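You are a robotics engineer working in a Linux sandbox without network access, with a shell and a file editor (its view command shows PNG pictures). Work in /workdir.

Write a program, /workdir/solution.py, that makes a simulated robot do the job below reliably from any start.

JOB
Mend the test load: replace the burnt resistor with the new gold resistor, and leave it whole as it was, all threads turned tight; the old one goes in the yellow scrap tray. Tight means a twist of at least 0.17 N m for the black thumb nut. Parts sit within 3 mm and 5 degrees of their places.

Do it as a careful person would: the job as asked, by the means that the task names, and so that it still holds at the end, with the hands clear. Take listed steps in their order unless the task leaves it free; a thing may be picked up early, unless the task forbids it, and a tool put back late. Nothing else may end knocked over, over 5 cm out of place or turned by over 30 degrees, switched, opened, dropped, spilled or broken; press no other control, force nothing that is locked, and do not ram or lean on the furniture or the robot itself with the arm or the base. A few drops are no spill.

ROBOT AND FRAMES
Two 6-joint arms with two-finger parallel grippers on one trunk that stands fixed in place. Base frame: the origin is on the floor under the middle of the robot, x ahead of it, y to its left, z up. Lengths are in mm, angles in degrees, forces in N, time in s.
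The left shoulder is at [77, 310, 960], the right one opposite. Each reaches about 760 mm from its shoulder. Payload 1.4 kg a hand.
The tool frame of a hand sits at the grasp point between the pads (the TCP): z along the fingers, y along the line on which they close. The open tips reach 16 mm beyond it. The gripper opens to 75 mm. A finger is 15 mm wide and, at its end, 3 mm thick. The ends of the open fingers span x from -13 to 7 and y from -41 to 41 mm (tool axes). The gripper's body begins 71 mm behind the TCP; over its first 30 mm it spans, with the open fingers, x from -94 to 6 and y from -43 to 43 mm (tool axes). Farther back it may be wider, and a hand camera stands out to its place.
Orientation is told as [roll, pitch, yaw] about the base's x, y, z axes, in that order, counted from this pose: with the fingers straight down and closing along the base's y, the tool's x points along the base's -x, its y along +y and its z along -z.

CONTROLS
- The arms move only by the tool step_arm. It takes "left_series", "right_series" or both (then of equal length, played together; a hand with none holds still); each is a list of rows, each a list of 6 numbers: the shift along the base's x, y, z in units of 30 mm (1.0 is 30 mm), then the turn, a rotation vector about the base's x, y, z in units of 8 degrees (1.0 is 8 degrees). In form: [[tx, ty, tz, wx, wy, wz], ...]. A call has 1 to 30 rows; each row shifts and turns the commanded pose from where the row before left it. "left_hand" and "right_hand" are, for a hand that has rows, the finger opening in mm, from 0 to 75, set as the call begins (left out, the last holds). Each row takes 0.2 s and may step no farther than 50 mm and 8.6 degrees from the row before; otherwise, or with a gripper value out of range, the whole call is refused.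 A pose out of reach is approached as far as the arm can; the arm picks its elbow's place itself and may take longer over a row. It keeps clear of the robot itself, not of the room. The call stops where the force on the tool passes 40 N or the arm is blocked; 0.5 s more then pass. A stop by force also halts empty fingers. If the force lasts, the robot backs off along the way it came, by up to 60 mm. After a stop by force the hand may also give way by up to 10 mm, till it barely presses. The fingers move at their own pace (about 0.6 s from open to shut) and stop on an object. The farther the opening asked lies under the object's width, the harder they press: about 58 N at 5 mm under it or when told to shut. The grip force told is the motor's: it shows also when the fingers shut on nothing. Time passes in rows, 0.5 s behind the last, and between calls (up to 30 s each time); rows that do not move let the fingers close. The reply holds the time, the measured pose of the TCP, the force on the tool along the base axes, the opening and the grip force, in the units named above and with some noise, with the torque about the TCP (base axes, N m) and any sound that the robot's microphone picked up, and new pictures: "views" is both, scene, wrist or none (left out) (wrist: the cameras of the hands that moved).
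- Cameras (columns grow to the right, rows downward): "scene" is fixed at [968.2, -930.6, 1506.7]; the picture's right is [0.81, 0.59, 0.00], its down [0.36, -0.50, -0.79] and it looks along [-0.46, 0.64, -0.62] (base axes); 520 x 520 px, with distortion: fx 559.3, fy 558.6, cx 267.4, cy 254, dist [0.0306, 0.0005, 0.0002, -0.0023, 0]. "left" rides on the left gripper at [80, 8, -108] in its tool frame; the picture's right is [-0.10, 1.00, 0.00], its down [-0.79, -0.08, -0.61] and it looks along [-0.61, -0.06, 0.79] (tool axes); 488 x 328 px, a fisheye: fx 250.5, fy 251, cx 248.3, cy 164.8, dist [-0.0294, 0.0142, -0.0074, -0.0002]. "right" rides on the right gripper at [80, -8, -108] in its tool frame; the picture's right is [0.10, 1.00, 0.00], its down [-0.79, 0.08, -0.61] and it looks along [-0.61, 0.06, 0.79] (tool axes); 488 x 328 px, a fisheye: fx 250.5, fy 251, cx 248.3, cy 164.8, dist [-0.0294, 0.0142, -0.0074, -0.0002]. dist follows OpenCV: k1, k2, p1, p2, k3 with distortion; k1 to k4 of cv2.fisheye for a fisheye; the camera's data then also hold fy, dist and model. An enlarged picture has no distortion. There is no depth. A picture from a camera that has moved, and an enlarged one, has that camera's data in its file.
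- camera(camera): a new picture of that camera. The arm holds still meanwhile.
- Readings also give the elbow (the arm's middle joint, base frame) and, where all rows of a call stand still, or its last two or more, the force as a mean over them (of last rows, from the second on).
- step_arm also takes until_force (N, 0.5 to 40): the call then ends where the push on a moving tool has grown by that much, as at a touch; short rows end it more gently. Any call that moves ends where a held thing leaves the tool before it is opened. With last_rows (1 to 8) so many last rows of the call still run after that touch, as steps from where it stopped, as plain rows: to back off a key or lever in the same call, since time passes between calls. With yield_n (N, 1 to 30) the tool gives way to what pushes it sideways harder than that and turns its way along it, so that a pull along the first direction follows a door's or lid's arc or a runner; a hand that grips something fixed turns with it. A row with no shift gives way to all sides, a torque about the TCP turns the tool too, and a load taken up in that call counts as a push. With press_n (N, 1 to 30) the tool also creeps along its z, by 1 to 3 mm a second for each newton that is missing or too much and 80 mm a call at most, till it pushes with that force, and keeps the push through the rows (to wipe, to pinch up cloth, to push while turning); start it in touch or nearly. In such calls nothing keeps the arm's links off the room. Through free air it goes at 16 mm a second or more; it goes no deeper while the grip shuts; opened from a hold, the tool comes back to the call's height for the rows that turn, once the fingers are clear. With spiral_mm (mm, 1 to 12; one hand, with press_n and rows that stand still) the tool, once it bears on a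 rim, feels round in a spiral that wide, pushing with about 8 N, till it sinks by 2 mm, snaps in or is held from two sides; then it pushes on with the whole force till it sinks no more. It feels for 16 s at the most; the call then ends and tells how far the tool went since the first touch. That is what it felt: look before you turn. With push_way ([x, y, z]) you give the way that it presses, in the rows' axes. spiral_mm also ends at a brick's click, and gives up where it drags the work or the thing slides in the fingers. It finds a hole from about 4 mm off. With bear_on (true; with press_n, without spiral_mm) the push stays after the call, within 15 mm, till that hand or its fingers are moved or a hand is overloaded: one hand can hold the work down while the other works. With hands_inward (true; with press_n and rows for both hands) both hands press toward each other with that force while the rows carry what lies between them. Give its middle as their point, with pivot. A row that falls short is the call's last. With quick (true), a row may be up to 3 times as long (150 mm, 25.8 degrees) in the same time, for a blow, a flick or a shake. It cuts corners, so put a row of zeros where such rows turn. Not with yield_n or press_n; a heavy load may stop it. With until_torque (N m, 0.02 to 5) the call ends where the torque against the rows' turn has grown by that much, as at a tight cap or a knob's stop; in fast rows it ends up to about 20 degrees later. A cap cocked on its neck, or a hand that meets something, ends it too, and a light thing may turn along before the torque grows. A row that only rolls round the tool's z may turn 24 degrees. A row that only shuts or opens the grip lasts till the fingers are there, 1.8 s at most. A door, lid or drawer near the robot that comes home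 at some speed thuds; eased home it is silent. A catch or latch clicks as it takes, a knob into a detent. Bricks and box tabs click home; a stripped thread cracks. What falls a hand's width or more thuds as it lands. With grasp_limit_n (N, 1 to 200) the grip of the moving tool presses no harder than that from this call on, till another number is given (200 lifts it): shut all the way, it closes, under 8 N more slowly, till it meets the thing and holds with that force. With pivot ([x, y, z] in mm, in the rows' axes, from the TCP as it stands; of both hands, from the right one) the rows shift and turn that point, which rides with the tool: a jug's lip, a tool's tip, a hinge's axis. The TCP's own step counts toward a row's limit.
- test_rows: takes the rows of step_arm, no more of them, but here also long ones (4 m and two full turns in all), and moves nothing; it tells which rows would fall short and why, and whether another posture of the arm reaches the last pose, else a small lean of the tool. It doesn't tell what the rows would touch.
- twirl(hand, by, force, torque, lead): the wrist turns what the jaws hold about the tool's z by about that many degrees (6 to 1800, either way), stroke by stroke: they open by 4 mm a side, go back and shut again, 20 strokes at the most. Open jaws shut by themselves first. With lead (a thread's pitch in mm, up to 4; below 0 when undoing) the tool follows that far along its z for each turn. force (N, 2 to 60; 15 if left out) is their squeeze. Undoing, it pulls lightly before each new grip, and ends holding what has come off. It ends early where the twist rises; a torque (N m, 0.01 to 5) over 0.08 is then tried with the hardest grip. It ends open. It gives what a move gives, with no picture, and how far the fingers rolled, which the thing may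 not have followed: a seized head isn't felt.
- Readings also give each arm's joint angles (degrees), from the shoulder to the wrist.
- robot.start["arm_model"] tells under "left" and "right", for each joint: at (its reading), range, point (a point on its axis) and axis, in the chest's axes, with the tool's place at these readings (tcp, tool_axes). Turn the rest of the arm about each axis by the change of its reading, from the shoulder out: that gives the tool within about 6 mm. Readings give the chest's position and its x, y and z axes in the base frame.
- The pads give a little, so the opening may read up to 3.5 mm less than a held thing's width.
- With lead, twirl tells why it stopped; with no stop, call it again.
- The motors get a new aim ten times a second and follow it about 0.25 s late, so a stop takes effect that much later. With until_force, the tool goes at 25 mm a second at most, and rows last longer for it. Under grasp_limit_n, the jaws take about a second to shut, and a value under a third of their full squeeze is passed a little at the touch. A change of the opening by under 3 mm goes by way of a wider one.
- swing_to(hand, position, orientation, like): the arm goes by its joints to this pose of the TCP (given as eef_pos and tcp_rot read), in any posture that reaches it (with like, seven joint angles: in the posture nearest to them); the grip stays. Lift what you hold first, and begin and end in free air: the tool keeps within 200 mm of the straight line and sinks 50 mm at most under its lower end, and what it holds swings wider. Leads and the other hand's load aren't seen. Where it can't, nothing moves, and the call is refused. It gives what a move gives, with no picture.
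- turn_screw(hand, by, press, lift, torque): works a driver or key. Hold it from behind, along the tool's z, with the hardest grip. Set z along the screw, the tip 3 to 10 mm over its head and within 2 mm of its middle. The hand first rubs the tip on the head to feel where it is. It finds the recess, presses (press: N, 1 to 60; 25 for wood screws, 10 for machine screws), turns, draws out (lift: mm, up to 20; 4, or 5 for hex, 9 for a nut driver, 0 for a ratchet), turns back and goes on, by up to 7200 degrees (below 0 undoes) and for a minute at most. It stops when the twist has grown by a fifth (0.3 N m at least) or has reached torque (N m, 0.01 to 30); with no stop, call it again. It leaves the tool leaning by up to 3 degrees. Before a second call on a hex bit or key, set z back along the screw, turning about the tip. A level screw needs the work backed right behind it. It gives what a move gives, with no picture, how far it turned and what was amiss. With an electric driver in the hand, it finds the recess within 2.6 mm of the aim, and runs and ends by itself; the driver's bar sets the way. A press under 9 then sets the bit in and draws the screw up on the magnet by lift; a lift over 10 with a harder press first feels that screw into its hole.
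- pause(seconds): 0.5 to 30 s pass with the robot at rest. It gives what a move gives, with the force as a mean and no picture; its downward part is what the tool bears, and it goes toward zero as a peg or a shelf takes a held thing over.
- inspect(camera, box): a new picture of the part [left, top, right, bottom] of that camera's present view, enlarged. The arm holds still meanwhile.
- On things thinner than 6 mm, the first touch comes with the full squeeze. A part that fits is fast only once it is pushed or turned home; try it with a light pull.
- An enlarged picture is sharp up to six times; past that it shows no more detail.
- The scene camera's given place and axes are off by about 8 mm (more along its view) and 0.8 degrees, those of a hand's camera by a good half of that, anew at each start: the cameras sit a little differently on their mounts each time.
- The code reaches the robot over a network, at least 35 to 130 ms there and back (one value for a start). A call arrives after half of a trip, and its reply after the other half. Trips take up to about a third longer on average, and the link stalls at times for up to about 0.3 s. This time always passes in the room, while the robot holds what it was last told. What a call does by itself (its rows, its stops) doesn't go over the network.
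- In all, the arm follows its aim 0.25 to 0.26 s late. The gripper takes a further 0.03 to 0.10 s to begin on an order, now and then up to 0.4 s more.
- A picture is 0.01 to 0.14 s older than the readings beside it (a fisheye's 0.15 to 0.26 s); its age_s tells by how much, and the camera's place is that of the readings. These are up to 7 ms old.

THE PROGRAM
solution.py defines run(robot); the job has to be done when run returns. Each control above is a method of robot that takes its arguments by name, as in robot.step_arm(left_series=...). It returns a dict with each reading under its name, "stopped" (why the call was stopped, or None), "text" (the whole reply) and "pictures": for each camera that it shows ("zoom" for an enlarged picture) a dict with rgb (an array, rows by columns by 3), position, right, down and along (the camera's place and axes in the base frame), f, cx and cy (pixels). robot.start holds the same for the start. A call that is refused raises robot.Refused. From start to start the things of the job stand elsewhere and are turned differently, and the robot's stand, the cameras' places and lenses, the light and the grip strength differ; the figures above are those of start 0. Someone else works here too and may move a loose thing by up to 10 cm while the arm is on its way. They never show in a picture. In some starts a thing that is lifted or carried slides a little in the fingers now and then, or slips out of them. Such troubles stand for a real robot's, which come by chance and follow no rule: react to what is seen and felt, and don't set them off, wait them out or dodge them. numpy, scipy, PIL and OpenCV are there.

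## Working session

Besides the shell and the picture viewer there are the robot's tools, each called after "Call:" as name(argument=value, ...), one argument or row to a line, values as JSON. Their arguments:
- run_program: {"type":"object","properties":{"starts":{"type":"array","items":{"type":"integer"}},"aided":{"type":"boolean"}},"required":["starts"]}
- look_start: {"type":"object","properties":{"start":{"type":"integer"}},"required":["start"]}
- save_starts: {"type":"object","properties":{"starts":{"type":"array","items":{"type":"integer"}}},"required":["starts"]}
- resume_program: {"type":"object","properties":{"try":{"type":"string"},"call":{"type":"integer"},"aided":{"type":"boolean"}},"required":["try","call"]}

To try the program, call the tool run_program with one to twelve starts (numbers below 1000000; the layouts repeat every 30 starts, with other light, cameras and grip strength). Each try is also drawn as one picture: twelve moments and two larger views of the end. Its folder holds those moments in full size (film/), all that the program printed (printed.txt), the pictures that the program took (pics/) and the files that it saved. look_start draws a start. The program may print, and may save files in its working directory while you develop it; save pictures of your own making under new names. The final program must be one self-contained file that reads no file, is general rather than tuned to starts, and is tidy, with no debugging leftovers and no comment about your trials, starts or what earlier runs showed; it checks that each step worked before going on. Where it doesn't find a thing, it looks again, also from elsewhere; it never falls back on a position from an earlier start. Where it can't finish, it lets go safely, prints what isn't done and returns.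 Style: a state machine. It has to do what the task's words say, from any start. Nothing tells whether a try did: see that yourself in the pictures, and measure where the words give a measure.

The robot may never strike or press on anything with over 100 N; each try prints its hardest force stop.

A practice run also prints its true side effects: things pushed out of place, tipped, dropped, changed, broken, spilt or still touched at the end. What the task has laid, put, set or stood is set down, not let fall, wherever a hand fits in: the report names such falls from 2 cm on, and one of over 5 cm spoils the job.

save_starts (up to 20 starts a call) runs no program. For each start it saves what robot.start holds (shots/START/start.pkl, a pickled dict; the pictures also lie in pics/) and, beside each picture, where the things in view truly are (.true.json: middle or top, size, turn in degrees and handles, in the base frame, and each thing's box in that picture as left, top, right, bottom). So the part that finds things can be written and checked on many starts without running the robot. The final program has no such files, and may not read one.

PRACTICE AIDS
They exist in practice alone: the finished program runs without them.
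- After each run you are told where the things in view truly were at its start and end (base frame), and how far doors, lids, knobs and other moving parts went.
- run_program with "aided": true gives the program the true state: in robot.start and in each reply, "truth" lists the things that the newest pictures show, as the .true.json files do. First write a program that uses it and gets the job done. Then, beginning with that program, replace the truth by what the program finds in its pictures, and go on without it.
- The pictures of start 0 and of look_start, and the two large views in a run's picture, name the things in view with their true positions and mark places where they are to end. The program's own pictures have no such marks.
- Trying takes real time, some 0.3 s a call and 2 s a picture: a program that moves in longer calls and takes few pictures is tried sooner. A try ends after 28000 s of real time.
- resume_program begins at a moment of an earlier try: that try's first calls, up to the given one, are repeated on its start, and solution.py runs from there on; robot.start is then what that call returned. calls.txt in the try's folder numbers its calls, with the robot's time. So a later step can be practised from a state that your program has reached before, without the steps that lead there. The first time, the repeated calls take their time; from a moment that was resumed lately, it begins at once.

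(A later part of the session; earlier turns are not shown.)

View /workdir/runs/027_start146/film.png

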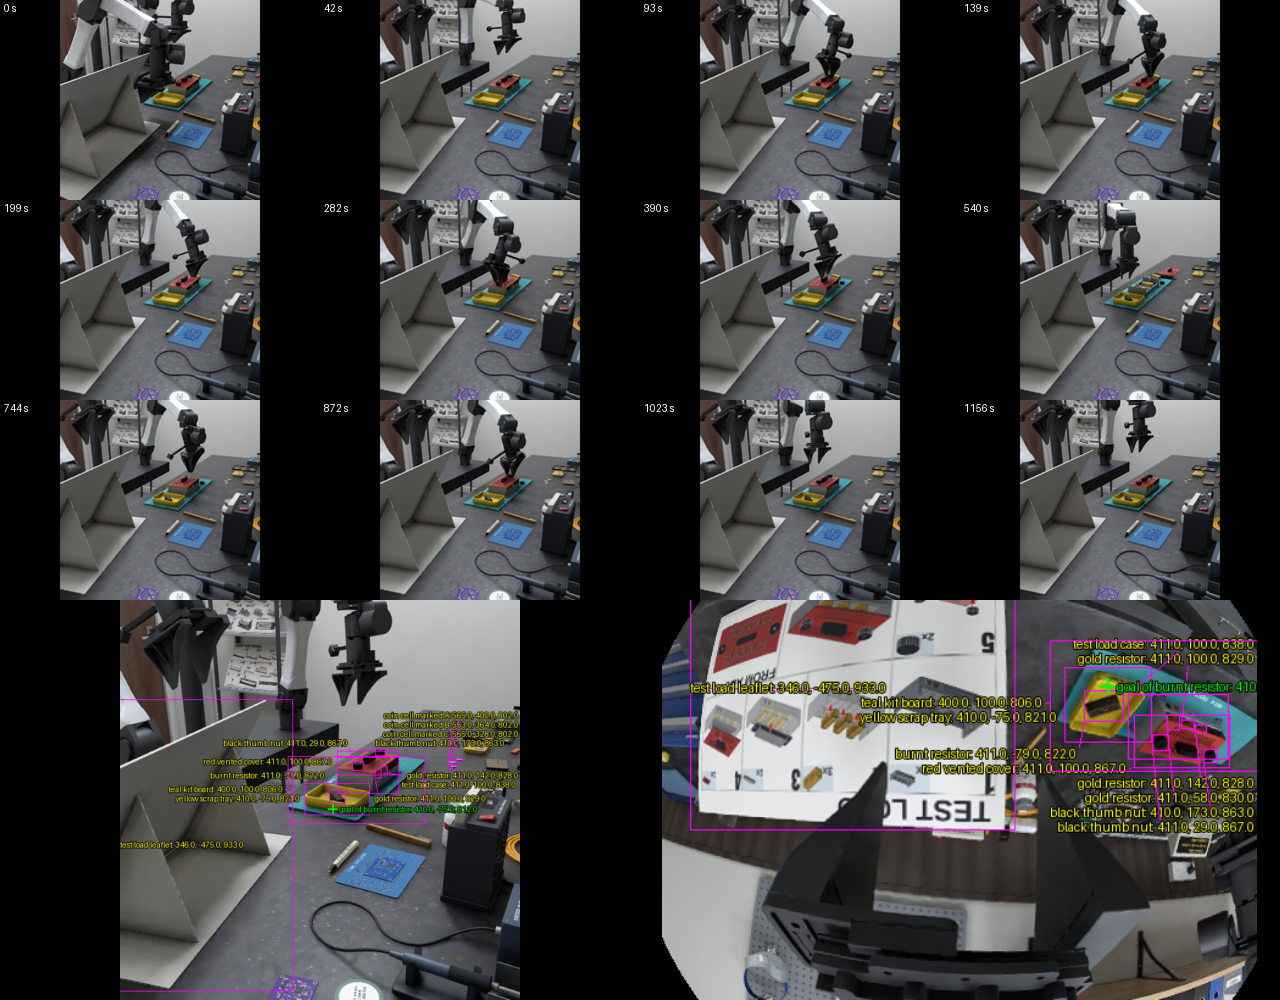

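View /workdir/runs/027_start145/film.png

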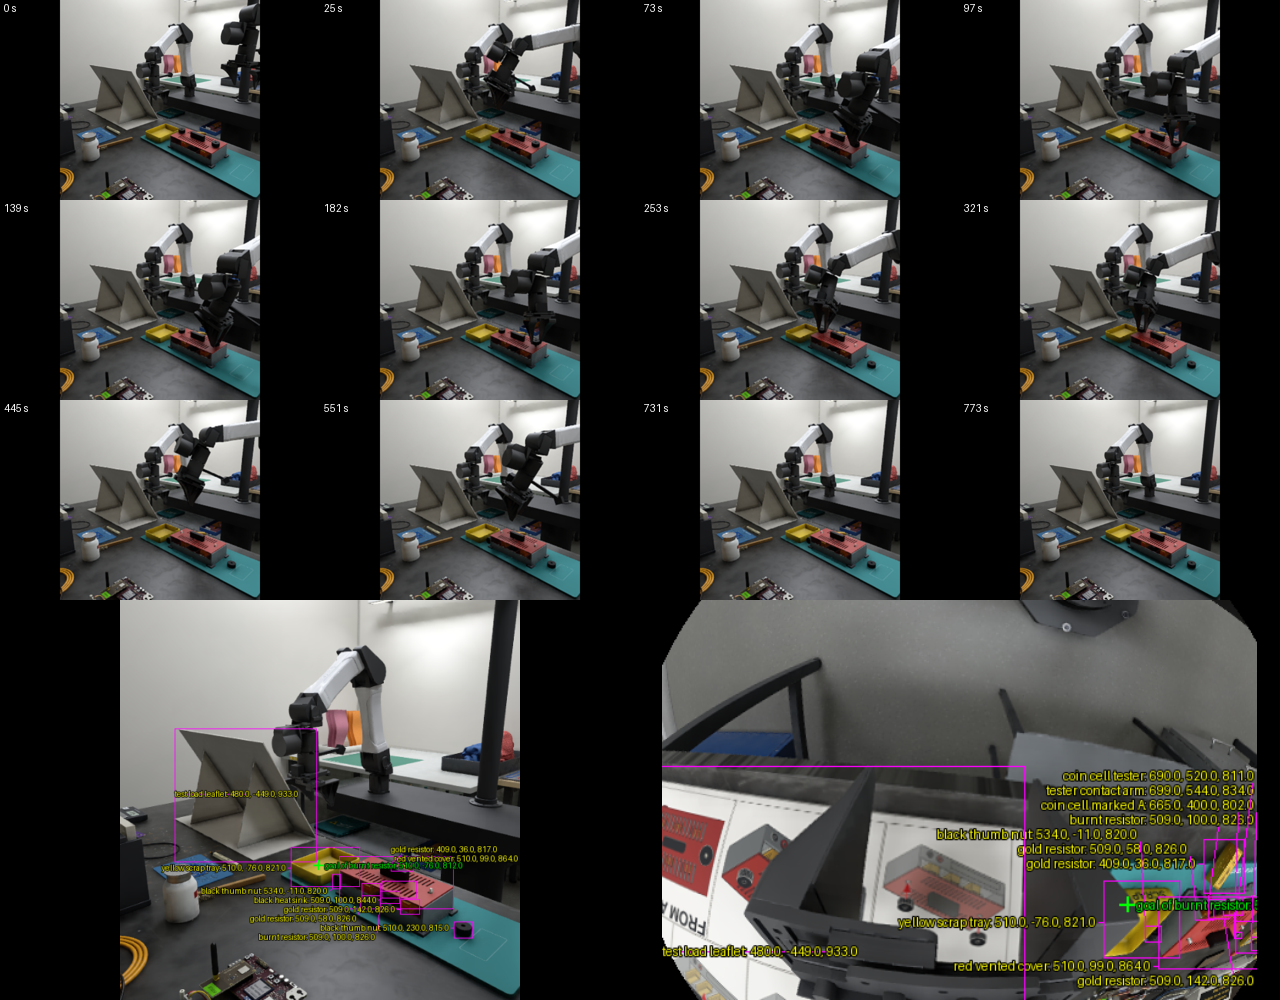

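```bash
cd /workdir && cp solution.py old/solution_run027_clean.py && wc -l src/*.py && cat src/i_job.py
```

```text
    90 src/a_geom.py
   129 src/b_shapes.py
    55 src/c_parts.py
   171 src/d_view.py
   154 src/e_chain.py
   214 src/f_arm.py
   674 src/g_bench.py
    89 src/h_swing.py
   486 src/i_job.py
  2062 total
# ------------------------------------------------------------------ the job

Step = namedtuple("Step", "words state part", defaults=[None])

RIGHT_REST = np.array([240.0, -310.0, 1100.0])    # in the base frame
CASE_LOOKOUTS = ((330, 130), (330, -20), (420, 60), (260, 250), (260, -100))    # in the base frame
NUDGES = ((0, 0), (1.5, 0), (-1.5, 0), (0, 1), (0, -1), (3, 0), (-3, 0))    # along and across the camera's view
LIGHT_GRIP, FIRM_GRIP, HARD_GRIP = 14, 40, 60
TIGHT = 0.17
TRIES = 10


class Job:
    """The state machine. Each state is a method that returns the next; each step of the agenda names its first."""

    def __init__(self, robot):
        self.arm, self.right = Arm(robot, "left"), Arm(robot, "right")
        self.mishaps = Setback, robot.Refused, ValueError, cv2.error
        self.bench = bench = Bench(self.arm)
        self.agenda = [Step("move the right hand out of the way", self.make_room),
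                       Step("find the case", self.find_case),
                       Step("calibrate hand and camera", self.calibrate),
                       Step("find the scrap tray", self.find_tray),
                       Step("find the new resistor and lay it face up", self.lay_face_up, bench.spare),
                       *(Step(f"take off the {part.name}", self.take_out, part) for part in (*bench.nuts, bench.cover)),
                       Step("find the burnt resistor", self.find_burnt),
                       Step("take out the heat sink", self.take_out, bench.sink),
                       Step("read the labels", self.read_labels),
                       Step("put the burnt resistor in the scrap tray", self.scrap, bench.burnt),
                       *(Step(f"fit the {part.name}", self.put_in, part)
                         for part in (bench.spare, bench.sink, bench.cover, *bench.nuts)),
                       Step("take the hand clear", self.withdraw)]
        self.tries = 0
        self.goals = self.goal = self.way = self.swing = None

    @property
    def part(self):
        return self.agenda[0].part

    @property
    def poised(self):
        """The tool pose from which the fingers come down on the part."""
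        return pose(self.way.retreat) @ self.part.place @ inverse(self.way.hold)

    def nudged(self, place):
        """A pose, and then others a little beside it."""
        turn = rot([0, 0, hand_angles(self.arm.tool)[0]])
        return [pose(turn @ [*nudge, 0]) @ place for nudge in NUDGES]

    def run(self):
        state = self.begin
        while state:
            try:
                state = state()
            except self.mishaps as mishap:
                print(f"Could not {self.agenda[0].words}: {mishap}")
                self.tries += 1
                state = self.recover if self.tries <= TRIES else self.give_up

    def begin(self):
        """Starts the present step, or starts it anew."""
        self.tries += 1 / 4
        return self.agenda[0].state if self.tries <= TRIES else self.give_up

    def finish(self):
        del self.agenda[0]
        self.tries, self.goal = 0, None
        return self.begin if self.agenda else None

    # ---- getting ready

    def make_room(self):
        """Lifts the right hand over all that stands on the bench and draws it back, unless it hangs low and far off."""
        right = self.right
        if length(right.point - RIGHT_REST) > 50 and (right.point[1] > -285 or right.point[2] > 950):
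            right.go(right.above(right.tool, RIGHT_REST[2] - right.point[2]), hand_at(RIGHT_REST, 0, 30))
        return self.finish

    def find_case(self):
        """Finds the red cover and sets the work frame by it."""
        arm, calibration = self.arm, self.arm.calibration
        height = apply(self.arm.chain.tool, GRIP_POINT)[2]
        spots = [np.array([x, y, height]) for x, y in CASE_LOOKOUTS]
        for _ in range(2 * len(spots)):
            if not spots:
                break
            spot = spots.pop(0)
            arm.go(arm.over(spot, -arm.bearing(spot)), opening=0)
            view = arm.look()
            red = is_red(*cv2.GaussianBlur(view.image, (0, 0), .8).transpose(2, 0, 1)[:3])
            for patch in patches(cv2.morphologyEx(red.astype(np.uint8), cv2.MORPH_CLOSE, None))[:1]:
                middle, size, yaw = outline_of(view.on_plane(patch[:, ::-1], view.eye[2] - 300), COVER)
                scale = np.ptp(COVER.corners[:, 1]) / max(size[1], 1)
                guess = flat(*(view.eye + (np.r_[middle, view.eye[2] - 300] - view.eye) * scale), yaw)
                fit = view.fit(COVER, guess, [20, 20, 30, 6, 6, 6], reach=12)
                fit = view.fit(COVER, fit.pose, [20, 20, 30, 6, 6, 6], search=10, reach=3)
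                if fit.support > .75 and fit.count > 220:
                    calibration.origin = inverse(flat(*(fit.pose[:3, 3] - COVER_SEAT * UP), heading(fit.pose)))
                    calibration.learn(calibration.place(view), fit._replace(pose=calibration.origin @ fit.pose),
                                      self.bench.cover.seat)
                    return self.finish
                if len(patch) > 400 and .5 < scale < 2 and length(guess[:2, 3] - [70, 0] - spot[:2]) > 60:
                    spots.insert(0, np.r_[guess[:2, 3] - [70, 0], height])
        raise Setback("no red cover is to be seen")

    def calibrate(self):
        """Looks at the case from several sides, and at the fingertips against the bare board."""
        arm, calibration = self.arm, self.arm.calibration
        for point, turn in (((-20, 40, 170), 15), ((-10, 60, 135), -45), ((-30, -20, 135), 40)):
            arm.go(arm.over(np.array(point, float), turn), opening=60)
            self.bench.sight_case(16)
        tips = fingertip_shape(60)
        for point in ((-50, 160, 70), (-50, 200, 70), (-10, 150, 70), (-10, 200, 70)):
            arm.go(raised(arm.tool, max(120 - arm.point[2], 0)), *(raised(arm.over(np.array(point, float)), h) for h in (50, 0)))
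            view = arm.look_at(apply(arm.tool, tips.corners), 20)
            view.camera, view.tool, view.hand = calibration.nominal_mount, np.eye(4), Shape([])
            fit = best(view.fit(tips, pose(depth * unit(GRIP_POINT - view.eye)), [8, 8, 8, .4, .4, .4], search=14)
                       for depth in range(-18, 19, 6))
            if fit.support > .7:
                calibration.camera_shift = GRIP_POINT - apply(fit.pose, GRIP_POINT)
                calibration.update()
                arm.go(raised(arm.tool, 60), arm.over(np.array([-40.0, 40, 135])))
                self.bench.sight_case(12)
                return self.finish
        raise Setback("the fingertips do not show clearly")

    def find_tray(self):
        self.bench.find(self.bench.tray, (-20, -130))
        return self.finish

    def find_burnt(self):
        self.bench.look_down_on((-10, 0), 130, square=True)
        self.bench.read_sockets()
        return self.finish

    def read_labels(self):
        self.bench.look_down_on((10, 0), 110, square=True)
        self.bench.read_label()
        return self.finish

    # ---- what is to be done with a part

    def lay_face_up(self):
        """Rolls the resistor over if it lies on a side. That takes room, and so comes before all other parts."""
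        part, bench = self.part, self.bench
        bench.locate(part)
        return self.finish if tilt(part.place) < 45 else self.plan_parking

    def take_out(self):
        part, bench = self.part, self.bench
        bench.locate(part)
        if self.goal is not None and length((part.place - self.goal)[:3, 3]) < 30 and tilt(part.place) < 10:
            return self.finish
        return self.unscrew if part.shape is NUT and part.seated else self.plan_parking

    def scrap(self):
        part, bench = self.part, self.bench
        bench.locate(part)
        if not part.seated:
            bench.locate(bench.tray)
            if bench.is_in_tray(part.place) and (length(part.tipping(part.place)) < 15 or self.tries > 3):
                return self.finish
        self.goals = bench.tray_places()
        self.way, _ = bench.choose(part, bench.ways_to_hold(part), self.goals)
        return self.approach if self.way else self.plan_parking

    def put_in(self):
        part, bench = self.part, self.bench
        bench.locate(part)
        turns = range(0, 360, 15) if part.shape is NUT else [0]
        self.goals = [Goal(0, part.seat @ flat(0, 0, 0, turn)) for turn in turns]
        if part.seated and (part is not bench.spare or self.arm.snapped):
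            return self.run_down if part.shape is NUT else self.finish
        if part.small and tilt(part.place) > 20:
            return self.plan_parking
        leans = [Swing(bench, part).lean] if part.shape is NUT else [lean for lean in LEANS if lean > 0]
        ways = [way for way in bench.ways_to_hold(part, leans) if way.grip.opening == part.grips[0].opening and way.cost < 50]
        self.way, _ = bench.choose(part, ways, self.goals)
        return self.approach if self.way else self.plan_parking

    # ---- picking and placing

    def plan_parking(self):
        part, bench = self.part, self.bench
        self.goals = bench.parking(part)
        self.way, _ = bench.choose(part, bench.ways_to_hold(part), self.goals)
        if not self.way:
            raise Setback(f"there is no way to take hold of the {part.name}")
        return self.approach

    def approach(self):
        """Brings the open fingers over the part, and looks whether it still lies as planned."""
        part, bench = self.part, self.bench
        planned = part.place = self.way.place
        part.tried_holds.append(planned @ inverse(self.way.hold))
        for near in (False, True):
            if near:
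                self.arm.go(raised(self.poised, 6), step=12)
                self.arm.settle(self.poised, 3)
            else:
                bench.travel(raised(self.poised, 50 - length(self.way.retreat)), self.way.grip.opening)
            if part.seated:
                bench.sight_case()
            else:
                bench.see(part, 8)
            if max(misfit(part.shape, planned, part.place)) > 10:
                return self.begin
        return self.press_home if part is bench.spare and part.seated else self.grasp

    def grasp(self):
        part, arm = self.part, self.arm
        arm.settle(self.poised)
        if not arm.feel(-length(self.way.retreat), 7, 3, unit(self.way.retreat)):
            raise Setback("the fingers met something")
        arm.shut(FIRM_GRIP)
        part.hold = inverse(arm.tool) @ about(arm.point, self.way.grip.skew * UP) @ part.place
        self.check_hold()
        return self.lift

    def lift(self):
        """Draws the part straight up, without forcing it. A nut by its stud may prove to be on the thread."""
        part, arm = self.part, self.arm
        start, height = arm.tool, part.entry * part.seated + 8
        if part.shape is NUT and length((part.place - part.seat)[:2, 3]) < 15:
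            if not self.comes_free(height, 4):
                arm.go(start, step=3)
                self.leave_on_thread()
                return self.begin
        elif not (self.comes_free(height, 12) if part.small and part.seated else arm.feel(height, 4, 7)):
            raise Setback(f"the {part.name} does not come up")
        part.seated = False
        arm.go(raised(arm.tool, 12), step=6)
        return self.carry

    def comes_free(self, height, give):
        """Draws the held part up, and looks whether it has left the case behind."""
        before = self.bench.height_over_case()
        self.arm.feel(height, 3, give)
        return self.bench.height_over_case() - before > 2.2

    def check_hold(self):
        if abs(self.arm.width - self.way.grip.width) > 4:
            raise Setback(f"the fingers do not hold the {self.part.name}")

    def carry(self):
        part, bench = self.part, self.bench
        self.check_hold()
        if part is bench.burnt:
            bench.locate(bench.tray)
            self.goals = bench.tray_places()
        else:
            with suppress(Setback):
                bench.see(part)
        ways = [self.way._replace(hold=part.hold)]
        _, self.goal = bench.choose(part, ways, self.goals)
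        if self.goal is None:
            _, self.goal = bench.choose(part, ways, bench.parking(part))
        if self.goal is None:
            raise Setback(f"there is no place to put the {part.name}")
        to_seat = part.seat is not None and length((self.goal - part.seat)[:3, 3]) < 1
        if to_seat and part.shape is NUT:
            return self.start_thread
        bench.travel(raised(self.goal, part.entry + 20 if to_seat else 30) @ inverse(part.hold))
        self.check_hold()
        return self.insert if to_seat else self.set_down

    def set_down(self):
        """Lowers the part till it rests."""
        part, bench, arm = self.part, self.bench, self.arm
        if bench.is_in_tray(self.goal):
            before = bench.tray.place
            bench.see(bench.tray, 8)
            self.goal = bench.tray.place @ inverse(before) @ self.goal
        else:
            with suppress(Setback):
                bench.see(part)
        tool = self.goal @ inverse(part.hold)
        part.tried_places.append(self.goal)
        arm.go(raised(tool, 28), step=8)
        if not arm.feel(tool[2, 3] + 11 - arm.tool[2, 3], 9, 4.5):
            raise Setback("something lies in the way")
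        if arm.feel(-25, 2.5, 2.5):
            raise Setback("there is no ground under the part")
        return self.let_go

    def align(self, target):
        """Brings the held part to a pose over the case, looking at both."""
        part, bench = self.part, self.bench
        for attempt in range(7):
            self.check_hold()
            bench.sight_case()
            bench.see(part)
            if part.shape is NUT:
                target = pose(target[:3, 3], rot([0, 0, heading(part.place)]))
            sideways, upward = misfit(part.shape, part.place, target)
            if attempt and sideways < .65 + .15 * attempt and upward < 2.5:
                return
            correction = difference(part.place, raised(target, 2 * (upward > 8))) * (1 if attempt < 2 else .65)
            self.arm.settle(moved(part.place, correction) @ inverse(part.hold), .55)
        raise Setback(f"the {part.name} does not come into line")

    def insert(self):
        """Lowers the part into its seat; where it catches, tries a little to the side."""
        part, arm = self.part, self.arm
        snaps = part is self.bench.spare
        for attempt, target in enumerate(self.nudged(raised(self.goal, part.entry + 4))):
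            self.align(target)
            above = arm.tool
            arm.feel(-part.entry - 20, 2.5, 3)
            gap = self.bench.where(part)[2, 3] - self.goal[2, 3]
            if (arm.snapped or gap < 1.2 + attempt / 4) if snaps else gap < 2.8:
                part.seated = snaps
                return self.let_go
            arm.relax()
            arm.feel(above[2, 3] - arm.tool[2, 3], 4, 7)
        raise Setback(f"the {part.name} does not go in")

    def let_go(self):
        """Opens the fingers. A resistor in its socket is let go under the push, as easing that may pull it out."""
        part, arm = self.part, self.arm
        if not part.seated:
            arm.relax()
        held = self.bench.where(part)
        lying = raised(part.levelled(held), part.bottom(held) - part.bottom(part.levelled(held)))
        part.place, part.hold, part.looks = part.seat if part.seated else lying, None, []
        part.tried_places.append(lying)
        arm.open(self.way.grip.opening)
        arm.go(raised(arm.tool, 30), step=10)
        return self.begin

    def press_home(self):
        """Presses on the resistor with shut fingers till its socket snaps; if it doesn't, the resistor is set in anew."""
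        arm, above = self.arm, self.poised
        arm.shut(FIRM_GRIP)
        arm.settle(above)
        arm.feel(-22, 2, 9)
        arm.go(above, step=4)
        if arm.snapped:
            return self.begin
        arm.open(self.way.grip.opening)
        return self.grasp

    # ---- the nuts

    def unscrew(self):
        """Turns the nut, stroke by stroke, till it lifts off."""
        nut, swing = self.part, Swing(self.bench, self.part)
        self.goals, ends = self.bench.parking(nut), (swing.low, swing.high)
        swing.measure(*ends, nut.rise + 6, swing.grip.opening)
        if nut.rise:
            nut.rise = swing.rise_seen()
        self.arm.go(swing.at(swing.low, nut.rise), step=4)
        needed = swing.strokes(THREAD_LENGTH - nut.rise + .15)
        for count in range(needed + swing.strokes(2)):
            swing.stroke(*ends, LIGHT_GRIP if count else HARD_GRIP)
            if count >= needed and self.takes_off(swing):
                return self.carry
            swing.back(*ends, count % 4 == 0)
        raise Setback("the nut does not come off")

    def takes_off(self, swing):
        """Tries the nut with a light pull, and keeps it if it leaves the stud."""
        nut, arm = self.part, self.arm
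        start, hold = arm.tool, inverse(arm.tool) @ flat(*self.bench.where(nut)[:3, 3], heading(arm.tool) + 90)
        arm.shut(FIRM_GRIP)
        if not self.comes_free(8, 4):
            arm.go(start, step=3)
            return False
        self.way, nut.hold, nut.seated, nut.rise = Way(0, swing.grip, hold), hold, False, THREAD_LENGTH
        arm.go(raised(arm.tool, 6), step=6)
        return True

    def start_thread(self):
        """Sets the nut on its stud, gives it a first turn and tries whether it holds."""
        nut, arm, bench = self.part, self.arm, self.bench
        swing = Swing(bench, nut, [round(hand_angles(inverse(nut.hold))[1])])
        if swing.span < LEAST_SWING:
            self.goals = bench.parking(nut)
            return self.carry
        top = THREAD_LENGTH + 6
        bench.travel(swing.at(swing.high, top + 14))
        bench.sight_stud(nut)
        swing.measure(swing.high, swing.low, top + 5)
        for target in self.nudged(raised(nut.seat, top)):
            self.align(target)
            swing.sight(swing.high)
            swing.hand = inverse(flat(*nut.seat[:2, 3], nut.place[2, 3], swing.high)) @ arm.tool
            arm.feel(-top, 1.5, 2)
            nut.rise = THREAD_LENGTH - swing.advance
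            arm.play(swing.arc(swing.high, swing.low, (THREAD_LENGTH - 2, nut.rise - 2), 8))
            arm.relax()
            if not self.takes_off(swing):
                self.leave_on_thread()
                return self.begin
            arm.go(swing.at(swing.low, top + 5), swing.at(swing.high, top + 5))
        raise Setback("the thread does not take")

    def leave_on_thread(self):
        nut, arm = self.part, self.arm
        arm.relax()
        nut.place, nut.hold, nut.seated = raised(nut.seat, nut.rise), None, True
        arm.open(nut.grips[0].opening)
        arm.go(arm.above(arm.tool, 30), step=10)

    def run_down(self):
        """Turns the nut down in long strokes, to just short of its seat."""
        nut, arm = self.part, self.arm
        self.swing = swing = Swing(self.bench, nut)
        ends = swing.high, swing.low
        swing.measure(*ends, nut.rise + 6, swing.grip.opening)
        arm.go(swing.at(swing.high, nut.rise), step=4)
        for count in range(swing.strokes(nut.rise - .1)):
            swing.stroke(*ends, LIGHT_GRIP)
            swing.back(*ends, count % 4 == 0)
        rise = swing.rise_seen()
        if rise < 3.5:
            return self.tighten
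        nut.rise = rise - 2
        arm.go(swing.at(swing.high, rise), step=4)
        if self.takes_off(swing):
            return self.carry
        raise Setback("the nut does not go down")

    def tighten(self):
        """Turns the nut on in small steps till the twist, less the joints' friction, is twice well over what is asked."""
        arm, swing = self.arm, self.swing
        self.part.rise, friction, tight = 0.0, [], 0
        for _ in range(swing.strokes(3.5)):
            yaw, twist = swing.high - 6, 0.0
            arm.play([swing.at(swing.high, 0), swing.at(yaw, 0)])
            friction.append(max(swing.twist(), .05))
            arm.shut(HARD_GRIP)
            while yaw > swing.low:
                yaw = max(yaw - (5 if twist > TIGHT / 2 or yaw > swing.high - 12 else 12), swing.low)
                arm.play([swing.at(yaw, 0)])
                twist = swing.twist() - np.mean(friction)
                tight = tight + 1 if twist > 1.6 * TIGHT else 0
                if tight == 2:
                    self.leave_on_thread()
                    return self.finish
            swing.back(swing.high, swing.low, True)
        raise Setback("the nut does not get tight")

    # ---- ends and setbacks

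    def withdraw(self):
        self.bench.look_down_on((-20, 0), 190)
        print("The test load is mended.")
        return self.finish

    def recover(self):
        """Goes on with a part that is still held and free; else lets go, backs off and starts the step anew."""
        part, arm = self.part, self.arm
        arm.relax()
        if part and part.hold is not None:
            on_stud = part.shape is NUT and length((self.bench.where(part) - part.seat)[:3, 3]) < part.entry + 1
            if abs(arm.width - self.way.grip.width) <= 4 and not on_stud and arm.feel(part.entry + 8, 4, 7):
                part.seated = False
                return self.carry
            arm.relax()
            part.place, part.hold = self.bench.where(part), None
        if part and not part.seated:
            part.lost = True
        if arm.squeeze > 3:
            arm.open(min(arm.width + 14, 75))
        arm.go(arm.above(arm.tool, min(130 - arm.point[2], 50)), step=10)
        return self.begin

    def give_up(self):
        """Sets down what is held, takes the hand clear and tells what is left undone."""
        part, arm = self.part, self.arm
        if part and part.hold is not None:
            with suppress(*self.mishaps):
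                _, goal = self.bench.choose(part, [self.way._replace(hold=part.hold)], self.bench.parking(part))
                if goal is not None:
                    self.bench.travel(raised(goal, 15) @ inverse(part.hold))
            with suppress(*self.mishaps):
                arm.feel(-arm.point[2], 3, 3)
        for move in (arm.relax, lambda: arm.open(min(arm.width + 14, 75)), lambda: arm.go(arm.above(arm.tool, 60), step=10)):
            with suppress(*self.mishaps):
                move()
        print("Not done: " + "; ".join(step.words for step in self.agenda))


def run(robot):
    Job(robot).run()
```

```bash
cd /workdir && cat src/f_arm.py src/h_swing.py src/c_parts.py
```

```text
# ------------------------------------------------------------------ moving and looking

JOINT_DRAG = np.array([0.17, 0.17, 0.25, 0.4, 0.35, 0.35])    # how far friction lets each joint trail its command
SHORTFALLS = sorted(range(380, -120, -20), key=abs)    # by how much a place to look from may be shifted toward the arm's foot


class Arm:
    """One arm with its gripper and camera. Poses are in the work frame."""

    def __init__(self, robot, side):
        self.robot, self.side = robot, side
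        self.calibration = Calibration(robot.start, side)
        self.chain = self.calibration.chain
        self.lens = View(robot.start["pictures"][side], 0)
        self.lead, self.sounds = np.zeros(6), []
        self.note(robot.start)
        self.aim, self.command = self.joints, self.chain.place(self.joints)

    def note(self, reply):
        side = self.side
        told = np.array(reply[side + "_joint angles"], float)[MOVING_JOINTS]
        exact = self.chain.solve(read_pose(reply, side), told)
        self.joints = told if exact is None else exact
        self.width, self.squeeze = reply[side + "_width"], reply[side + "_grip_force"]
        self.force, self.moment = np.array(reply[side + "_wrist_force"]), np.array(reply[side + "_moment"])
        self.listen(reply)

    def listen(self, reply):
        self.sounds += re.findall("snap|pop", str(reply.get("heard")))
        return reply

    def adopt(self, share=1.0):
        """Takes it that the command is off by this share of what the arm has missed its aim."""
        self.aim = self.aim + share * (self.joints - self.aim)
        self.command = self.chain.place(self.aim + self.lead)

    @property
    def tool(self):
        return self.calibration.tool(self.joints)

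    @property
    def point(self):
        return apply(self.tool, GRIP_POINT)

    @property
    def foot(self):
        """A point on the axis round which the whole arm swings."""
        return apply(self.calibration.origin, self.chain.points[0])

    def bearing(self, point):
        x, y, _ = (point - self.foot).T
        return np.degrees(np.arctan2(y, x))

    @property
    def snapped(self):
        """Whether the last thing heard of the sockets was a snap."""
        return self.sounds[-1:] == ["snap"]

    def margin(self, target):
        return self.chain.margin(self.calibration.joints_for(target))

    def above(self, tool, height):
        """A pose that is higher by so much, and leans more if the arm would not reach it else."""
        if height < 1:
            return tool
        point, (yaw, lean, roll) = apply(tool, GRIP_POINT) + height * UP, hand_angles(tool)
        return max((hand_at(point, yaw, lean + more, roll) for more in range(0, 31, 6)),
                   key=lambda target: min(self.margin(target), 0))

    def over(self, point, turn=0.0):
        """A pose to look from: at the point or as near to it as the arm gets, leaning no more than it must."""
        back = unit((self.foot - point) * [1, 1, 0])
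        return self.first_in_reach(hand_at(point + short * back, self.bearing(point) + turn, lean)
                                   for short, lean in product(SHORTFALLS, (8, 16, 24)))

    def facing(self, point, turn, lean):
        """A pose to look at a point from one side; from farther off and less from the side if the arm must."""
        return self.first_in_reach(
            flat(*point, self.bearing(point) + turn * (1 - abs(short) / 400)) @ pose([-short, 0, 0])
            @ hand_at(np.zeros(3), 0, lean + more) @ pose([0, 0, -125])
            for short, more in product(SHORTFALLS, (0, 8, 16, -8, -16, -24)))

    def first_in_reach(self, poses):
        for target in poses:
            if self.margin(target) >= 0:
                return target
        raise Setback("no place to look from is in reach")

    def joints_at(self, target, near):
        joints = self.calibration.joints_for(target, near)
        if self.chain.margin(joints, reserve=False) < -2:
            raise Setback("a pose on the way is out of reach")
        return joints

    def drive(self, plan, opening=None, **options):
        """Runs through joint angles, one set a row. Each joint is led by its drag."""
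        aim, lead, command, rows = self.aim, self.lead, self.command, []
        for joints in plan:
            aim, lead = joints, np.clip(lead + 4 * (joints - aim), -JOINT_DRAG, JOINT_DRAG)
            change = difference(command, self.chain.place(aim + lead))
            count = int(max(length(change[:3]) / 48, length(change[3:]) / 8.2) / (3 if "quick" in options else 1)) + 1
            step = np.r_[(change[:3] / count).round(1), (change[3:] / count).round(2)]
            command = moved(command, count * step)
            rows += [(step / np.repeat([30, 8], 3)).tolist()] * count
        if opening is not None:
            options[self.side + "_hand"] = float(opening)
        fell_short = False
        for first in range(0, len(rows), 30):
            reply = self.robot.step_arm(**{self.side + "_series": rows[first:first + 30]}, **options)
            self.note(reply)
            fell_short |= "out of reach" in reply["text"]
            if reply["stopped"]:
                self.lead = np.zeros(6)
                self.adopt()
                raise Setback(reply["stopped"])
        self.aim, self.lead, self.command = aim, lead, command
        if fell_short:
            self.adopt()

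    def play(self, path, opening=None, wait=0, **options):
        """Runs through poses, one a row, after some rows at rest."""
        plan = [self.aim] * (wait + 1)
        for target in path:
            plan.append(self.joints_at(target, plan[-1]))
        self.drive(plan[1:], opening, **options)

    def path(self, start, end, step, turn=6.5):
        """Poses from start to end, in steps of so many mm and degrees; the wrist turns the way that it can.

        They lie on a straight line, unless that leaves the arm's reach.
        """
        ends = []
        for tool in (start, end):
            point, angles = apply(tool, GRIP_POINT), hand_angles(tool)
            angles[0] = self.bearing(point) + wrap(angles[0] - self.bearing(point))
            ends.append(np.r_[point, angles])
        change = ends[1] - ends[0]
        count = int(max(length(change[:3]) / step, np.abs(change[3:]).sum() / turn)) + 1
        straight = [hand_at(p[:3], *p[3:]) for p in np.linspace(*ends, count + 1)[1:]]
        if all(self.margin(tool) > -12 for tool in straight[1:-1:2]):
            return straight
        return [self.calibration.tool(joints)
                for joints in np.linspace(self.joints_at(start, None), self.joints_at(end, None), count + 1)[1:]]

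    def go(self, *targets, step=30.0, **options):
        """Moves through free air."""
        stops = [self.calibration.tool(self.aim), *targets]
        legs = [self.path(a, b, step) for a, b in zip(stops, stops[1:]) if length(difference(a, b)) > .01]
        self.play([tool for leg in legs for tool in leg + leg[-1:]], **options)
        if length(self.point - apply(targets[-1], GRIP_POINT)) > 12:
            self.adopt()
            raise Setback("the arm did not get where it was sent")

    def settle(self, target, tolerance=.8):
        """Comes down to a pose, again and again till friction lets it end there.

        Each joint arrives from one side, so that its play always lies the same way.
        """
        joints = self.joints_at(target, self.aim)
        run_up = self.joints_at(raised(target, 5), joints) - joints
        run_up += np.where(run_up < -.03, -.5, .5)
        for attempt in range(7):
            self.drive([joints + share * run_up for share in (1, 1, .7, .4, .15, 0)])
            miss = length((self.point - apply(target, GRIP_POINT)) * [1, 1, .4])
            self.adopt(.3 if miss < 2 else .7)
            if miss < tolerance + .1 * attempt:
                return

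    def feel(self, height, step, give, up=UP):
        """Moves straight up or down and tells whether it got there. It stops where it trails by give, or at a snap."""
        start, before, heard = self.calibration.tool(self.aim), self.point, len(self.sounds)
        way, distance = np.sign(height) * up, abs(height)
        for part in np.linspace(0, distance, int(distance / step) + 2)[1:]:
            self.play([pose((part - min(step, distance) * rest) * way) @ start for rest in (.3, 0)])
            if part - (self.point - before) @ way > give or (height < 0 and "snap" in self.sounds[heard:]):
                return False
        return True

    def relax(self):
        """Takes the push off whatever the hand touches."""
        self.aim, self.lead = self.joints, np.zeros(6)
        self.drive([self.aim] * 2)

    def shut(self, force):
        self.play([], 0, wait=6, grasp_limit_n=force)

    def open(self, width):
        for _ in range(3):
            self.play([], width, wait=2)
            if abs(self.width - width) < 2:
                return

    def view(self, picture):
        view = View(picture, self.width)
        exact = self.chain.solve(view.reading @ inverse(self.calibration.nominal_mount), self.joints)
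        view.joints = self.joints if exact is None else exact
        return self.calibration.place(view)

    def look(self):
        """The camera's whole picture."""
        return self.view(self.listen(self.robot.camera(camera=self.side))["pictures"][self.side])

    def look_at(self, points, border=8.0):
        """An enlarged picture of what lies within border of these points."""
        self.lens.joints = self.joints
        lens = self.calibration.place(self.lens)
        size = np.array(lens.image.shape[1::-1])
        pixels = np.clip(lens.project(points), 0, size)
        half = np.minimum(np.maximum(np.ptp(pixels, axis=0) / 2 + border * lens.scale(points.mean(0)), 36), size / 2)
        middle = np.clip((pixels.min(0) + pixels.max(0)) / 2, half, size - half)
        box = [int(value) for value in np.r_[middle - half, middle + half]]
        return self.view(self.listen(self.robot.inspect(camera=self.side, box=box))["pictures"]["zoom"])


# ------------------------------------------------------------------ turning a nut

LEAST_SWING = 40


class Swing:
    """The hand's arc round a stud, from its low to its high yaw. A rise is the nut's height over its seat.

    The camera tells at both ends and in the middle where the stud lies for the arm in that posture.
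    """

    def __init__(self, bench, nut, leans=(22, 29, 36)):
        self.bench, self.arm, self.nut, self.sightings = bench, bench.arm, nut, {}
        self.grip = nut.grips[0]
        ranges = {lean: self.range(hand_above(self.grip.tips, 0, lean)) for lean in leans}
        self.lean = max(leans, key=lambda lean: np.ptp(ranges[lean]) - 3 * lean)
        self.hand, (self.low, self.high) = hand_above(self.grip.tips, 0, self.lean), ranges[self.lean]
        self.span = self.high - self.low
        self.advance = max(self.span, LEAST_SWING) / 360 * THREAD_PITCH

    def strokes(self, height):
        """How many whole strokes go into so much of the thread."""
        return int(height / self.advance)

    def range(self, hand):
        centre, ends = self.nut.seat[:3, 3], []
        for way in (-10, 10):
            yaw = self.arm.bearing(centre)
            for _ in range(10):
                yaw += way * self.bench.allows(flat(*centre, yaw + way) @ hand, self.grip, self.nut)
            ends.append(yaw)
        spare = max(ends[1] - ends[0] - 180, 0) / 2
        return ends[0] + spare, ends[1] - spare

    def poses(self, yaws, rises):
        centres = [(self.arm.calibration.tool(joints) @ seen)[:3, 3] for joints, seen in self.sightings.values()]
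        terms = np.polyfit(list(self.sightings), centres, 2) if len(centres) == 3 else [self.nut.seat[:3, 3]]
        return [flat(*(np.polyval(terms, yaw) + rise * UP), yaw) @ self.hand for yaw, rise in zip(yaws, rises)]

    def at(self, yaw, rise):
        return self.poses([yaw], [rise])[0]

    def sight(self, yaw):
        view = self.bench.sight_case(6)
        self.sightings[yaw] = view.joints, inverse(view.tool) @ self.nut.seat

    def measure(self, start, end, rise, opening=None):
        """Runs through the arc without touching the nut, and comes back to its start."""
        self.bench.travel(self.at(start, rise + 25), opening)
        self.bench.sight_case(8)
        for yaw in (start, (start + end) / 2, end):
            self.arm.go(self.at(yaw, rise))
            self.sight(yaw)
        self.arm.go(self.at(start, rise))

    def arc(self, start, end, rises, step):
        count = int(np.ceil(abs(end - start) / step)) + 1
        return self.poses(np.linspace(start, end, count)[1:], np.linspace(*rises, count)[1:])

    def stroke(self, start, end, force):
        """Grips the nut and turns it, following the thread."""
        nut, before = self.nut, self.nut.rise
        nut.rise = float(np.clip(before + np.sign(end - start) * self.advance, 0, THREAD_LENGTH))
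        nut.place = raised(nut.seat, nut.rise)
        self.arm.play(self.arc(start, end, (before, nut.rise), 22), 0, wait=5, quick=True, grasp_limit_n=force)
        if abs(self.arm.width - self.grip.width) > 4:
            raise Setback("the fingers lost the nut")

    def back(self, start, end, look):
        """Lets go of the nut and swings back to the start; there it may take a fresh look."""
        self.arm.play(self.arc(end, start, [self.nut.rise] * 2, 22), self.grip.opening - 4, wait=2, quick=True)
        if look:
            self.sight(start)
            self.arm.play([self.at(start, self.nut.rise)])

    def rise_seen(self):
        self.bench.sight_case()
        self.bench.judge_seat(self.nut, self.bench.see(self.nut))
        if not self.nut.seated:
            raise Setback("the nut is not on its stud")
        return float(np.clip(self.nut.place[2, 3] - NUT_SEAT, 0, THREAD_LENGTH))

    def twist(self):
        """The twist that the hand puts on the nut, clockwise."""
        turn = self.arm.calibration.origin[:3, :3]
        lever = (self.arm.tool[:3, 3] - self.nut.seat[:3, 3]) / 1000
        return (turn @ self.arm.moment + np.cross(lever, turn @ self.arm.force))[2]


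# The parts. Each has its origin in the middle of its underside.
BOARD_TOP, SOCKET_FLOOR, SOCKET_RIM, SINK_SEAT, COVER_SEAT, NUT_SEAT, STUD_TOP = 8.0, 16.0, 21.2, 36.0, 52.0, 55.0, 63.0
STUD_Y, SOCKET_YS, THREAD_PITCH, THREAD_LENGTH, TRAY_FLOOR = 72.0, (-42.0, 0.0, 42.0), 1.0, 6.0, 4.0
FIN_XS = np.linspace(-17, 17, 7)


def case_shape(gold_ys):
    """The open case, in the work frame, with gold resistors in these sockets."""
    solids = [Prism(rectangle(0, 0, 91.6, 175.6), BOARD_TOP, SOCKET_FLOOR - 1)]
    for side in (-1, 1):
        solids += [Prism(rectangle(0, side * 86.1, 91.8, 3.7), BOARD_TOP, COVER_SEAT),
                   Prism(rectangle(side * 44.05, 0, 3.7, 170), BOARD_TOP, 31.8),
                   Prism(circle(0, side * STUD_Y, 3, 8), BOARD_TOP, STUD_TOP)]
    lines = (((0, 87.95, 52.15), (44, 87.95, 52.15), (0, 1, 0), GREY, 3),
             ((0, 84.25, 52.15), (44, 84.25, 52.15), (0, -1, 0), GREY, 4),
             ((45.9, 85, 52.15), (45.9, 87.2, 52.15), (1, 0, 0), GREY, .7),
             ((45.9, 0, 31.8), (45.9, 82, 31.8), (1, 0, 0), GREY, 4),
             ((42.2, 0, 31.8), (42.2, 82, 31.8), (-1, 0, 0), GREY, 5),
             ((46, 0, 9.65), (46, 66, 9.65), (1, 0, -1), RED, 5),
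             ((0, 88, 9.65), (26, 88, 9.65), (0, 1, -1), RED, 4))
    solids += [Prism(rectangle(0, y, 60, 22.6), BOARD_TOP, SOCKET_RIM + .8) for y in SOCKET_YS]
    solids += [Prism(rectangle(0, y, 55.8, 17.75), SOCKET_FLOOR, SINK_SEAT, GOLD, 1.5, 1) for y in gold_ys]
    return Shape(solids, [mirrored(edge(*line)) for line in lines] + [label_mark(y, SOCKET_FLOOR) for y in gold_ys])


def label_mark(y, z):
    return mark(rectangle(0, y, 50, 14.05), z + 20.5, LIGHT, 2.5, 1)


STAND = Shape([Prism(rectangle(0, -300, 250, 860), 0, 58)])    # the robot's own, round the left arm's foot
BOARD = Shape([Prism(rectangle(-10, 0, 170, 470), 0, BOARD_TOP)])
BRACKETS = Shape([Prism(rectangle(x, y, 24, 24), BOARD_TOP, 20) for x, y in product((-41, 41), (-83, 83))])
STUD = Shape([Prism(circle(0, 0, 3), 0.5, 7, GREY, 1)])
COVER = Shape([Prism(rectangle(0, 0, 92, 176), 0, 3, RED, 2.5, 1), Prism(rectangle(0, 0, 13, 54), 3, 24)],
              [mark(rectangle(x, y, 24, 3.2), 3, (-1, 0, 0, 0), 8, 1) for x in (-26, 26) for y in range(-56, 57, 8)])
COVER_HANDLE = Shape(COVER.solids[1:])
NUT = Shape([Prism(circle(0, 0, 7), 0, 3), Prism(circle(0, 0, 12.25, 48), 3, 15, DARK)],
            [mark(circle(0, 0, 3.35), 15, DARK)])
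SINK = Shape([Prism(rectangle(0, 0, 36, 160), 0, 4, DARK, 3, 1), Prism(rectangle(0, 0, 35.8, 120), 4, 15.8)],
             [edge((x + side, -58, 16), (x + side, 58, 16), (side, 0, 0), GREY, 12)
              for x in FIN_XS for side in (-1, 1) if abs(x + side) < 17]
             + [edge((x - .6, side * 60, 16), (x + .6, side * 60, 16), (0, side, 0), GREY, .6)
                for x in FIN_XS for side in (-1, 1)],
             [edge((-17, side * 80, 4), (17, side * 80, 4), (0, side, 0), GREY, 2) for side in (-1, 1)]
             + [edge((x - .6, side * 60, 4), (x + .6, side * 60, 4), (0, side, 0), DARK, .6)
                for x in FIN_XS for side in (-1, 1)]
             + [mark(circle(0, side * STUD_Y, 4)[::-1], 4, GREY) for side in (-1, 1)])
BLOCK = Shape([Prism(rectangle(0, 0, 56, 19), .5, 19.5, GOLD, 1.5, 1)])
RESISTOR = Shape([Prism(rectangle(0, 0, 55.8, 17.75), 0, 20, GOLD, 1.5, 1)], [label_mark(0, 0)])
BURNT = Shape([Prism(rectangle(0, 0, 56, 18), 0, 20, SOOTY, 1.5, 1)])
TRAY_OUTLINE = Shape([Prism(rectangle(0, 0, 120, 90), 0, 26, GOLD, 3, 7)])
TRAY = Shape([Prism(rectangle(0, side * 42.5, 120, 5), 0, 26) for side in (-1, 1)]
             + [Prism(rectangle(side * 57.5, 0, 5, 90), 0, 26) for side in (-1, 1)])
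```

```bash
cd /workdir && ls runs/027_start146 runs/027_start146/film; head -c 2500 runs/027_start146/calls.txt; echo; echo; head -c 1500 runs/027_start153/calls.txt; ls shots | head -50
```

```text
runs/027_start146:
calls.txt
film
film.png
pics
printed.txt
solution.py

runs/027_start146/film:
00_0s.png
01_42s.png
02_93s.png
03_139s.png
04_199s.png
05_282s.png
06_390s.png
07_540s.png
08_744s.png
09_872s.png
10_1023s.png
11_1156s.png
1 3.9 s step_arm
2 5.3 s step_arm
3 5.5 s camera
4 7.3 s step_arm
5 7.4 s inspect
6 10.5 s step_arm
7 10.7 s inspect
8 14.3 s step_arm
9 14.4 s inspect
10 17.9 s step_arm
11 18.0 s inspect
12 20.8 s step_arm
13 21.0 s inspect
14 23.6 s step_arm
15 23.7 s camera
16 27.1 s step_arm
17 27.2 s inspect
18 30.1 s step_arm
19 30.2 s inspect
20 33.4 s step_arm
21 33.5 s inspect
22 42.0 s step_arm
23 42.2 s camera
24 45.0 s step_arm
25 45.1 s inspect
26 48.6 s step_arm
27 48.8 s inspect
28 52.3 s step_arm
29 52.4 s inspect
30 59.8 s step_arm
31 60.0 s inspect
32 60.3 s inspect
33 62.7 s step_arm
34 62.8 s camera
35 68.8 s step_arm
36 68.9 s inspect
37 70.3 s step_arm
38 70.4 s inspect
39 74.4 s step_arm
40 74.5 s inspect
41 78.3 s step_arm
42 78.5 s inspect
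43 85.2 s step_arm
44 86.4 s step_arm
45 90.1 s step_arm
46 93.2 s step_arm
47 93.3 s inspect
48 94.4 s step_arm
49 99.1 s step_arm
50 102.3 s step_arm
51 107.0 s step_arm
52 110.1 s step_arm
53 114.8 s step_arm
54 117.8 s step_arm
55 122.5 s step_arm
56 125.5 s step_arm
57 125.7 s inspect
58 126.7 s step_arm
59 131.4 s step_arm
60 134.5 s step_arm
61 139.1 s step_arm
62 142.2 s step_arm
63 147.0 s step_arm
64 150.0 s step_arm
65 154.7 s step_arm
66 157.7 s step_arm
67 157.9 s inspect
68 158.9 s step_arm
69 163.5 s step_arm
70 166.7 s step_arm
71 171.4 s step_arm
72 174.6 s step_arm
73 179.2 s step_arm
74 182.3 s step_arm
75 187.0 s step_arm
76 188.8 s step_arm
77 189.0 s inspect
78 190.1 s step_arm
79 191.2 s step_arm
80 192.2 s step_arm
81 192.4 s inspect
82 193.6 s step_arm
83 193.7 s inspect
84 198.1 s step_arm
85 198.3 s inspect
86 199.4 s step_arm
87 200.5 s step_arm
88 201.5 s step_arm
89 202.6 s step_arm
90 203.6 s step_arm
91 204.7 s step_arm
92 205.7 s step_arm
93 206.8 s step_arm
94 208.0 s step_arm
95 209.1 s step_arm
96 210.1 s step_arm
97 211.3 s step_arm
98 213.0 s step_arm
99 215.1 s step_arm
100 215.2 s inspect
101 218.0 s step_arm
102 218.1 s inspect
103 218.4 s inspect
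104 221.3 s step_arm
105 221.4 s camera
106 227.5 s step_arm
107 227.7 s inspect
108 228.8 s step_arm
109 229.0 s inspect
110 232.8 s step_arm
111 232.9 s inspect
112 236.8 s step_arm
113 236.9 s inspect
114 243.3 s step_arm
115 244.6 s step_arm
116 248.1 s step_arm
117 250.9 s step_arm
118 251.1 s inspect
119 252.1 s step_arm
120 256.5 s step_arm
121 259.4 s step_arm
122 263.9 s step_arm
123 267.0 s step_arm
124 271.2 s step_arm
125 274.1 s step_arm
126 278.8 s step_arm
127 281.6 s step_arm
128 281.8 s inspect
129 282.8 s step_

1 4.7 s step_arm
2 6.0 s step_arm
3 6.1 s camera
4 7.8 s step_arm
5 7.9 s inspect
6 11.1 s step_arm
7 11.2 s inspect
8 14.7 s step_arm
9 14.8 s inspect
10 18.3 s step_arm
11 18.4 s inspect
12 21.2 s step_arm
13 21.2 s inspect
14 23.8 s step_arm
15 23.9 s camera
16 27.2 s step_arm
17 27.3 s inspect
18 30.1 s step_arm
19 30.2 s inspect
20 33.2 s step_arm
21 33.3 s inspect
22 41.8 s step_arm
23 41.9 s camera
24 45.4 s step_arm
25 45.5 s inspect
26 48.4 s step_arm
27 48.4 s inspect
28 51.3 s step_arm
29 51.4 s inspect
30 64.8 s step_arm
31 64.9 s inspect
32 67.5 s step_arm
33 67.6 s inspect
34 70.6 s step_arm
35 70.6 s inspect
36 81.2 s step_arm
37 81.2 s camera
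38 84.3 s step_arm
39 84.4 s inspect
40 87.8 s step_arm
41 87.9 s inspect
42 91.4 s step_arm
43 91.4 s inspect
44 98.3 s step_arm
45 98.4 s inspect
46 98.8 s inspect
47 101.2 s step_arm
48 101.3 s camera
49 106.8 s step_arm
50 106.9 s inspect
51 108.1 s step_arm
52 108.2 s inspect
53 112.0 s step_arm
54 112.1 s inspect
55 115.9 s step_arm
56 115.9 s inspect
57 122.5 s step_arm
58 123.7 s step_arm
59 127.3 s step_arm
60 130.3 s step_arm
61 130.4 s inspect
62 131.3 s step_arm
63 135.9 s step_arm
64 138.9 s step_arm
65 143.5 s step_arm
66 146.5 s step_arm
67 151.1 s step_arm
68 154.1 s step_arm
69 158.7 s step_arm
70 161.7 s step_arm
71 161.8 s inspect
72 162.7 s step_arm
73 167.4 s step_arm
74 170.4 s step_arm
75 175.0 s step_arm
76 178.0 s step_arm
77 182.6 s step_arm
78 185.6 s step_arm
79 190.4 s step_arm
80 193.5 s step0
1
10
100
102
103
104
108
109
11
111
112
114
116
117
118
119
12
13
14
15
16
17
18
19
2
20
21
22
23
24
25
26
27
28
29
3
4
5
6
62
63
64
65
66
68
7
70
72
73
```

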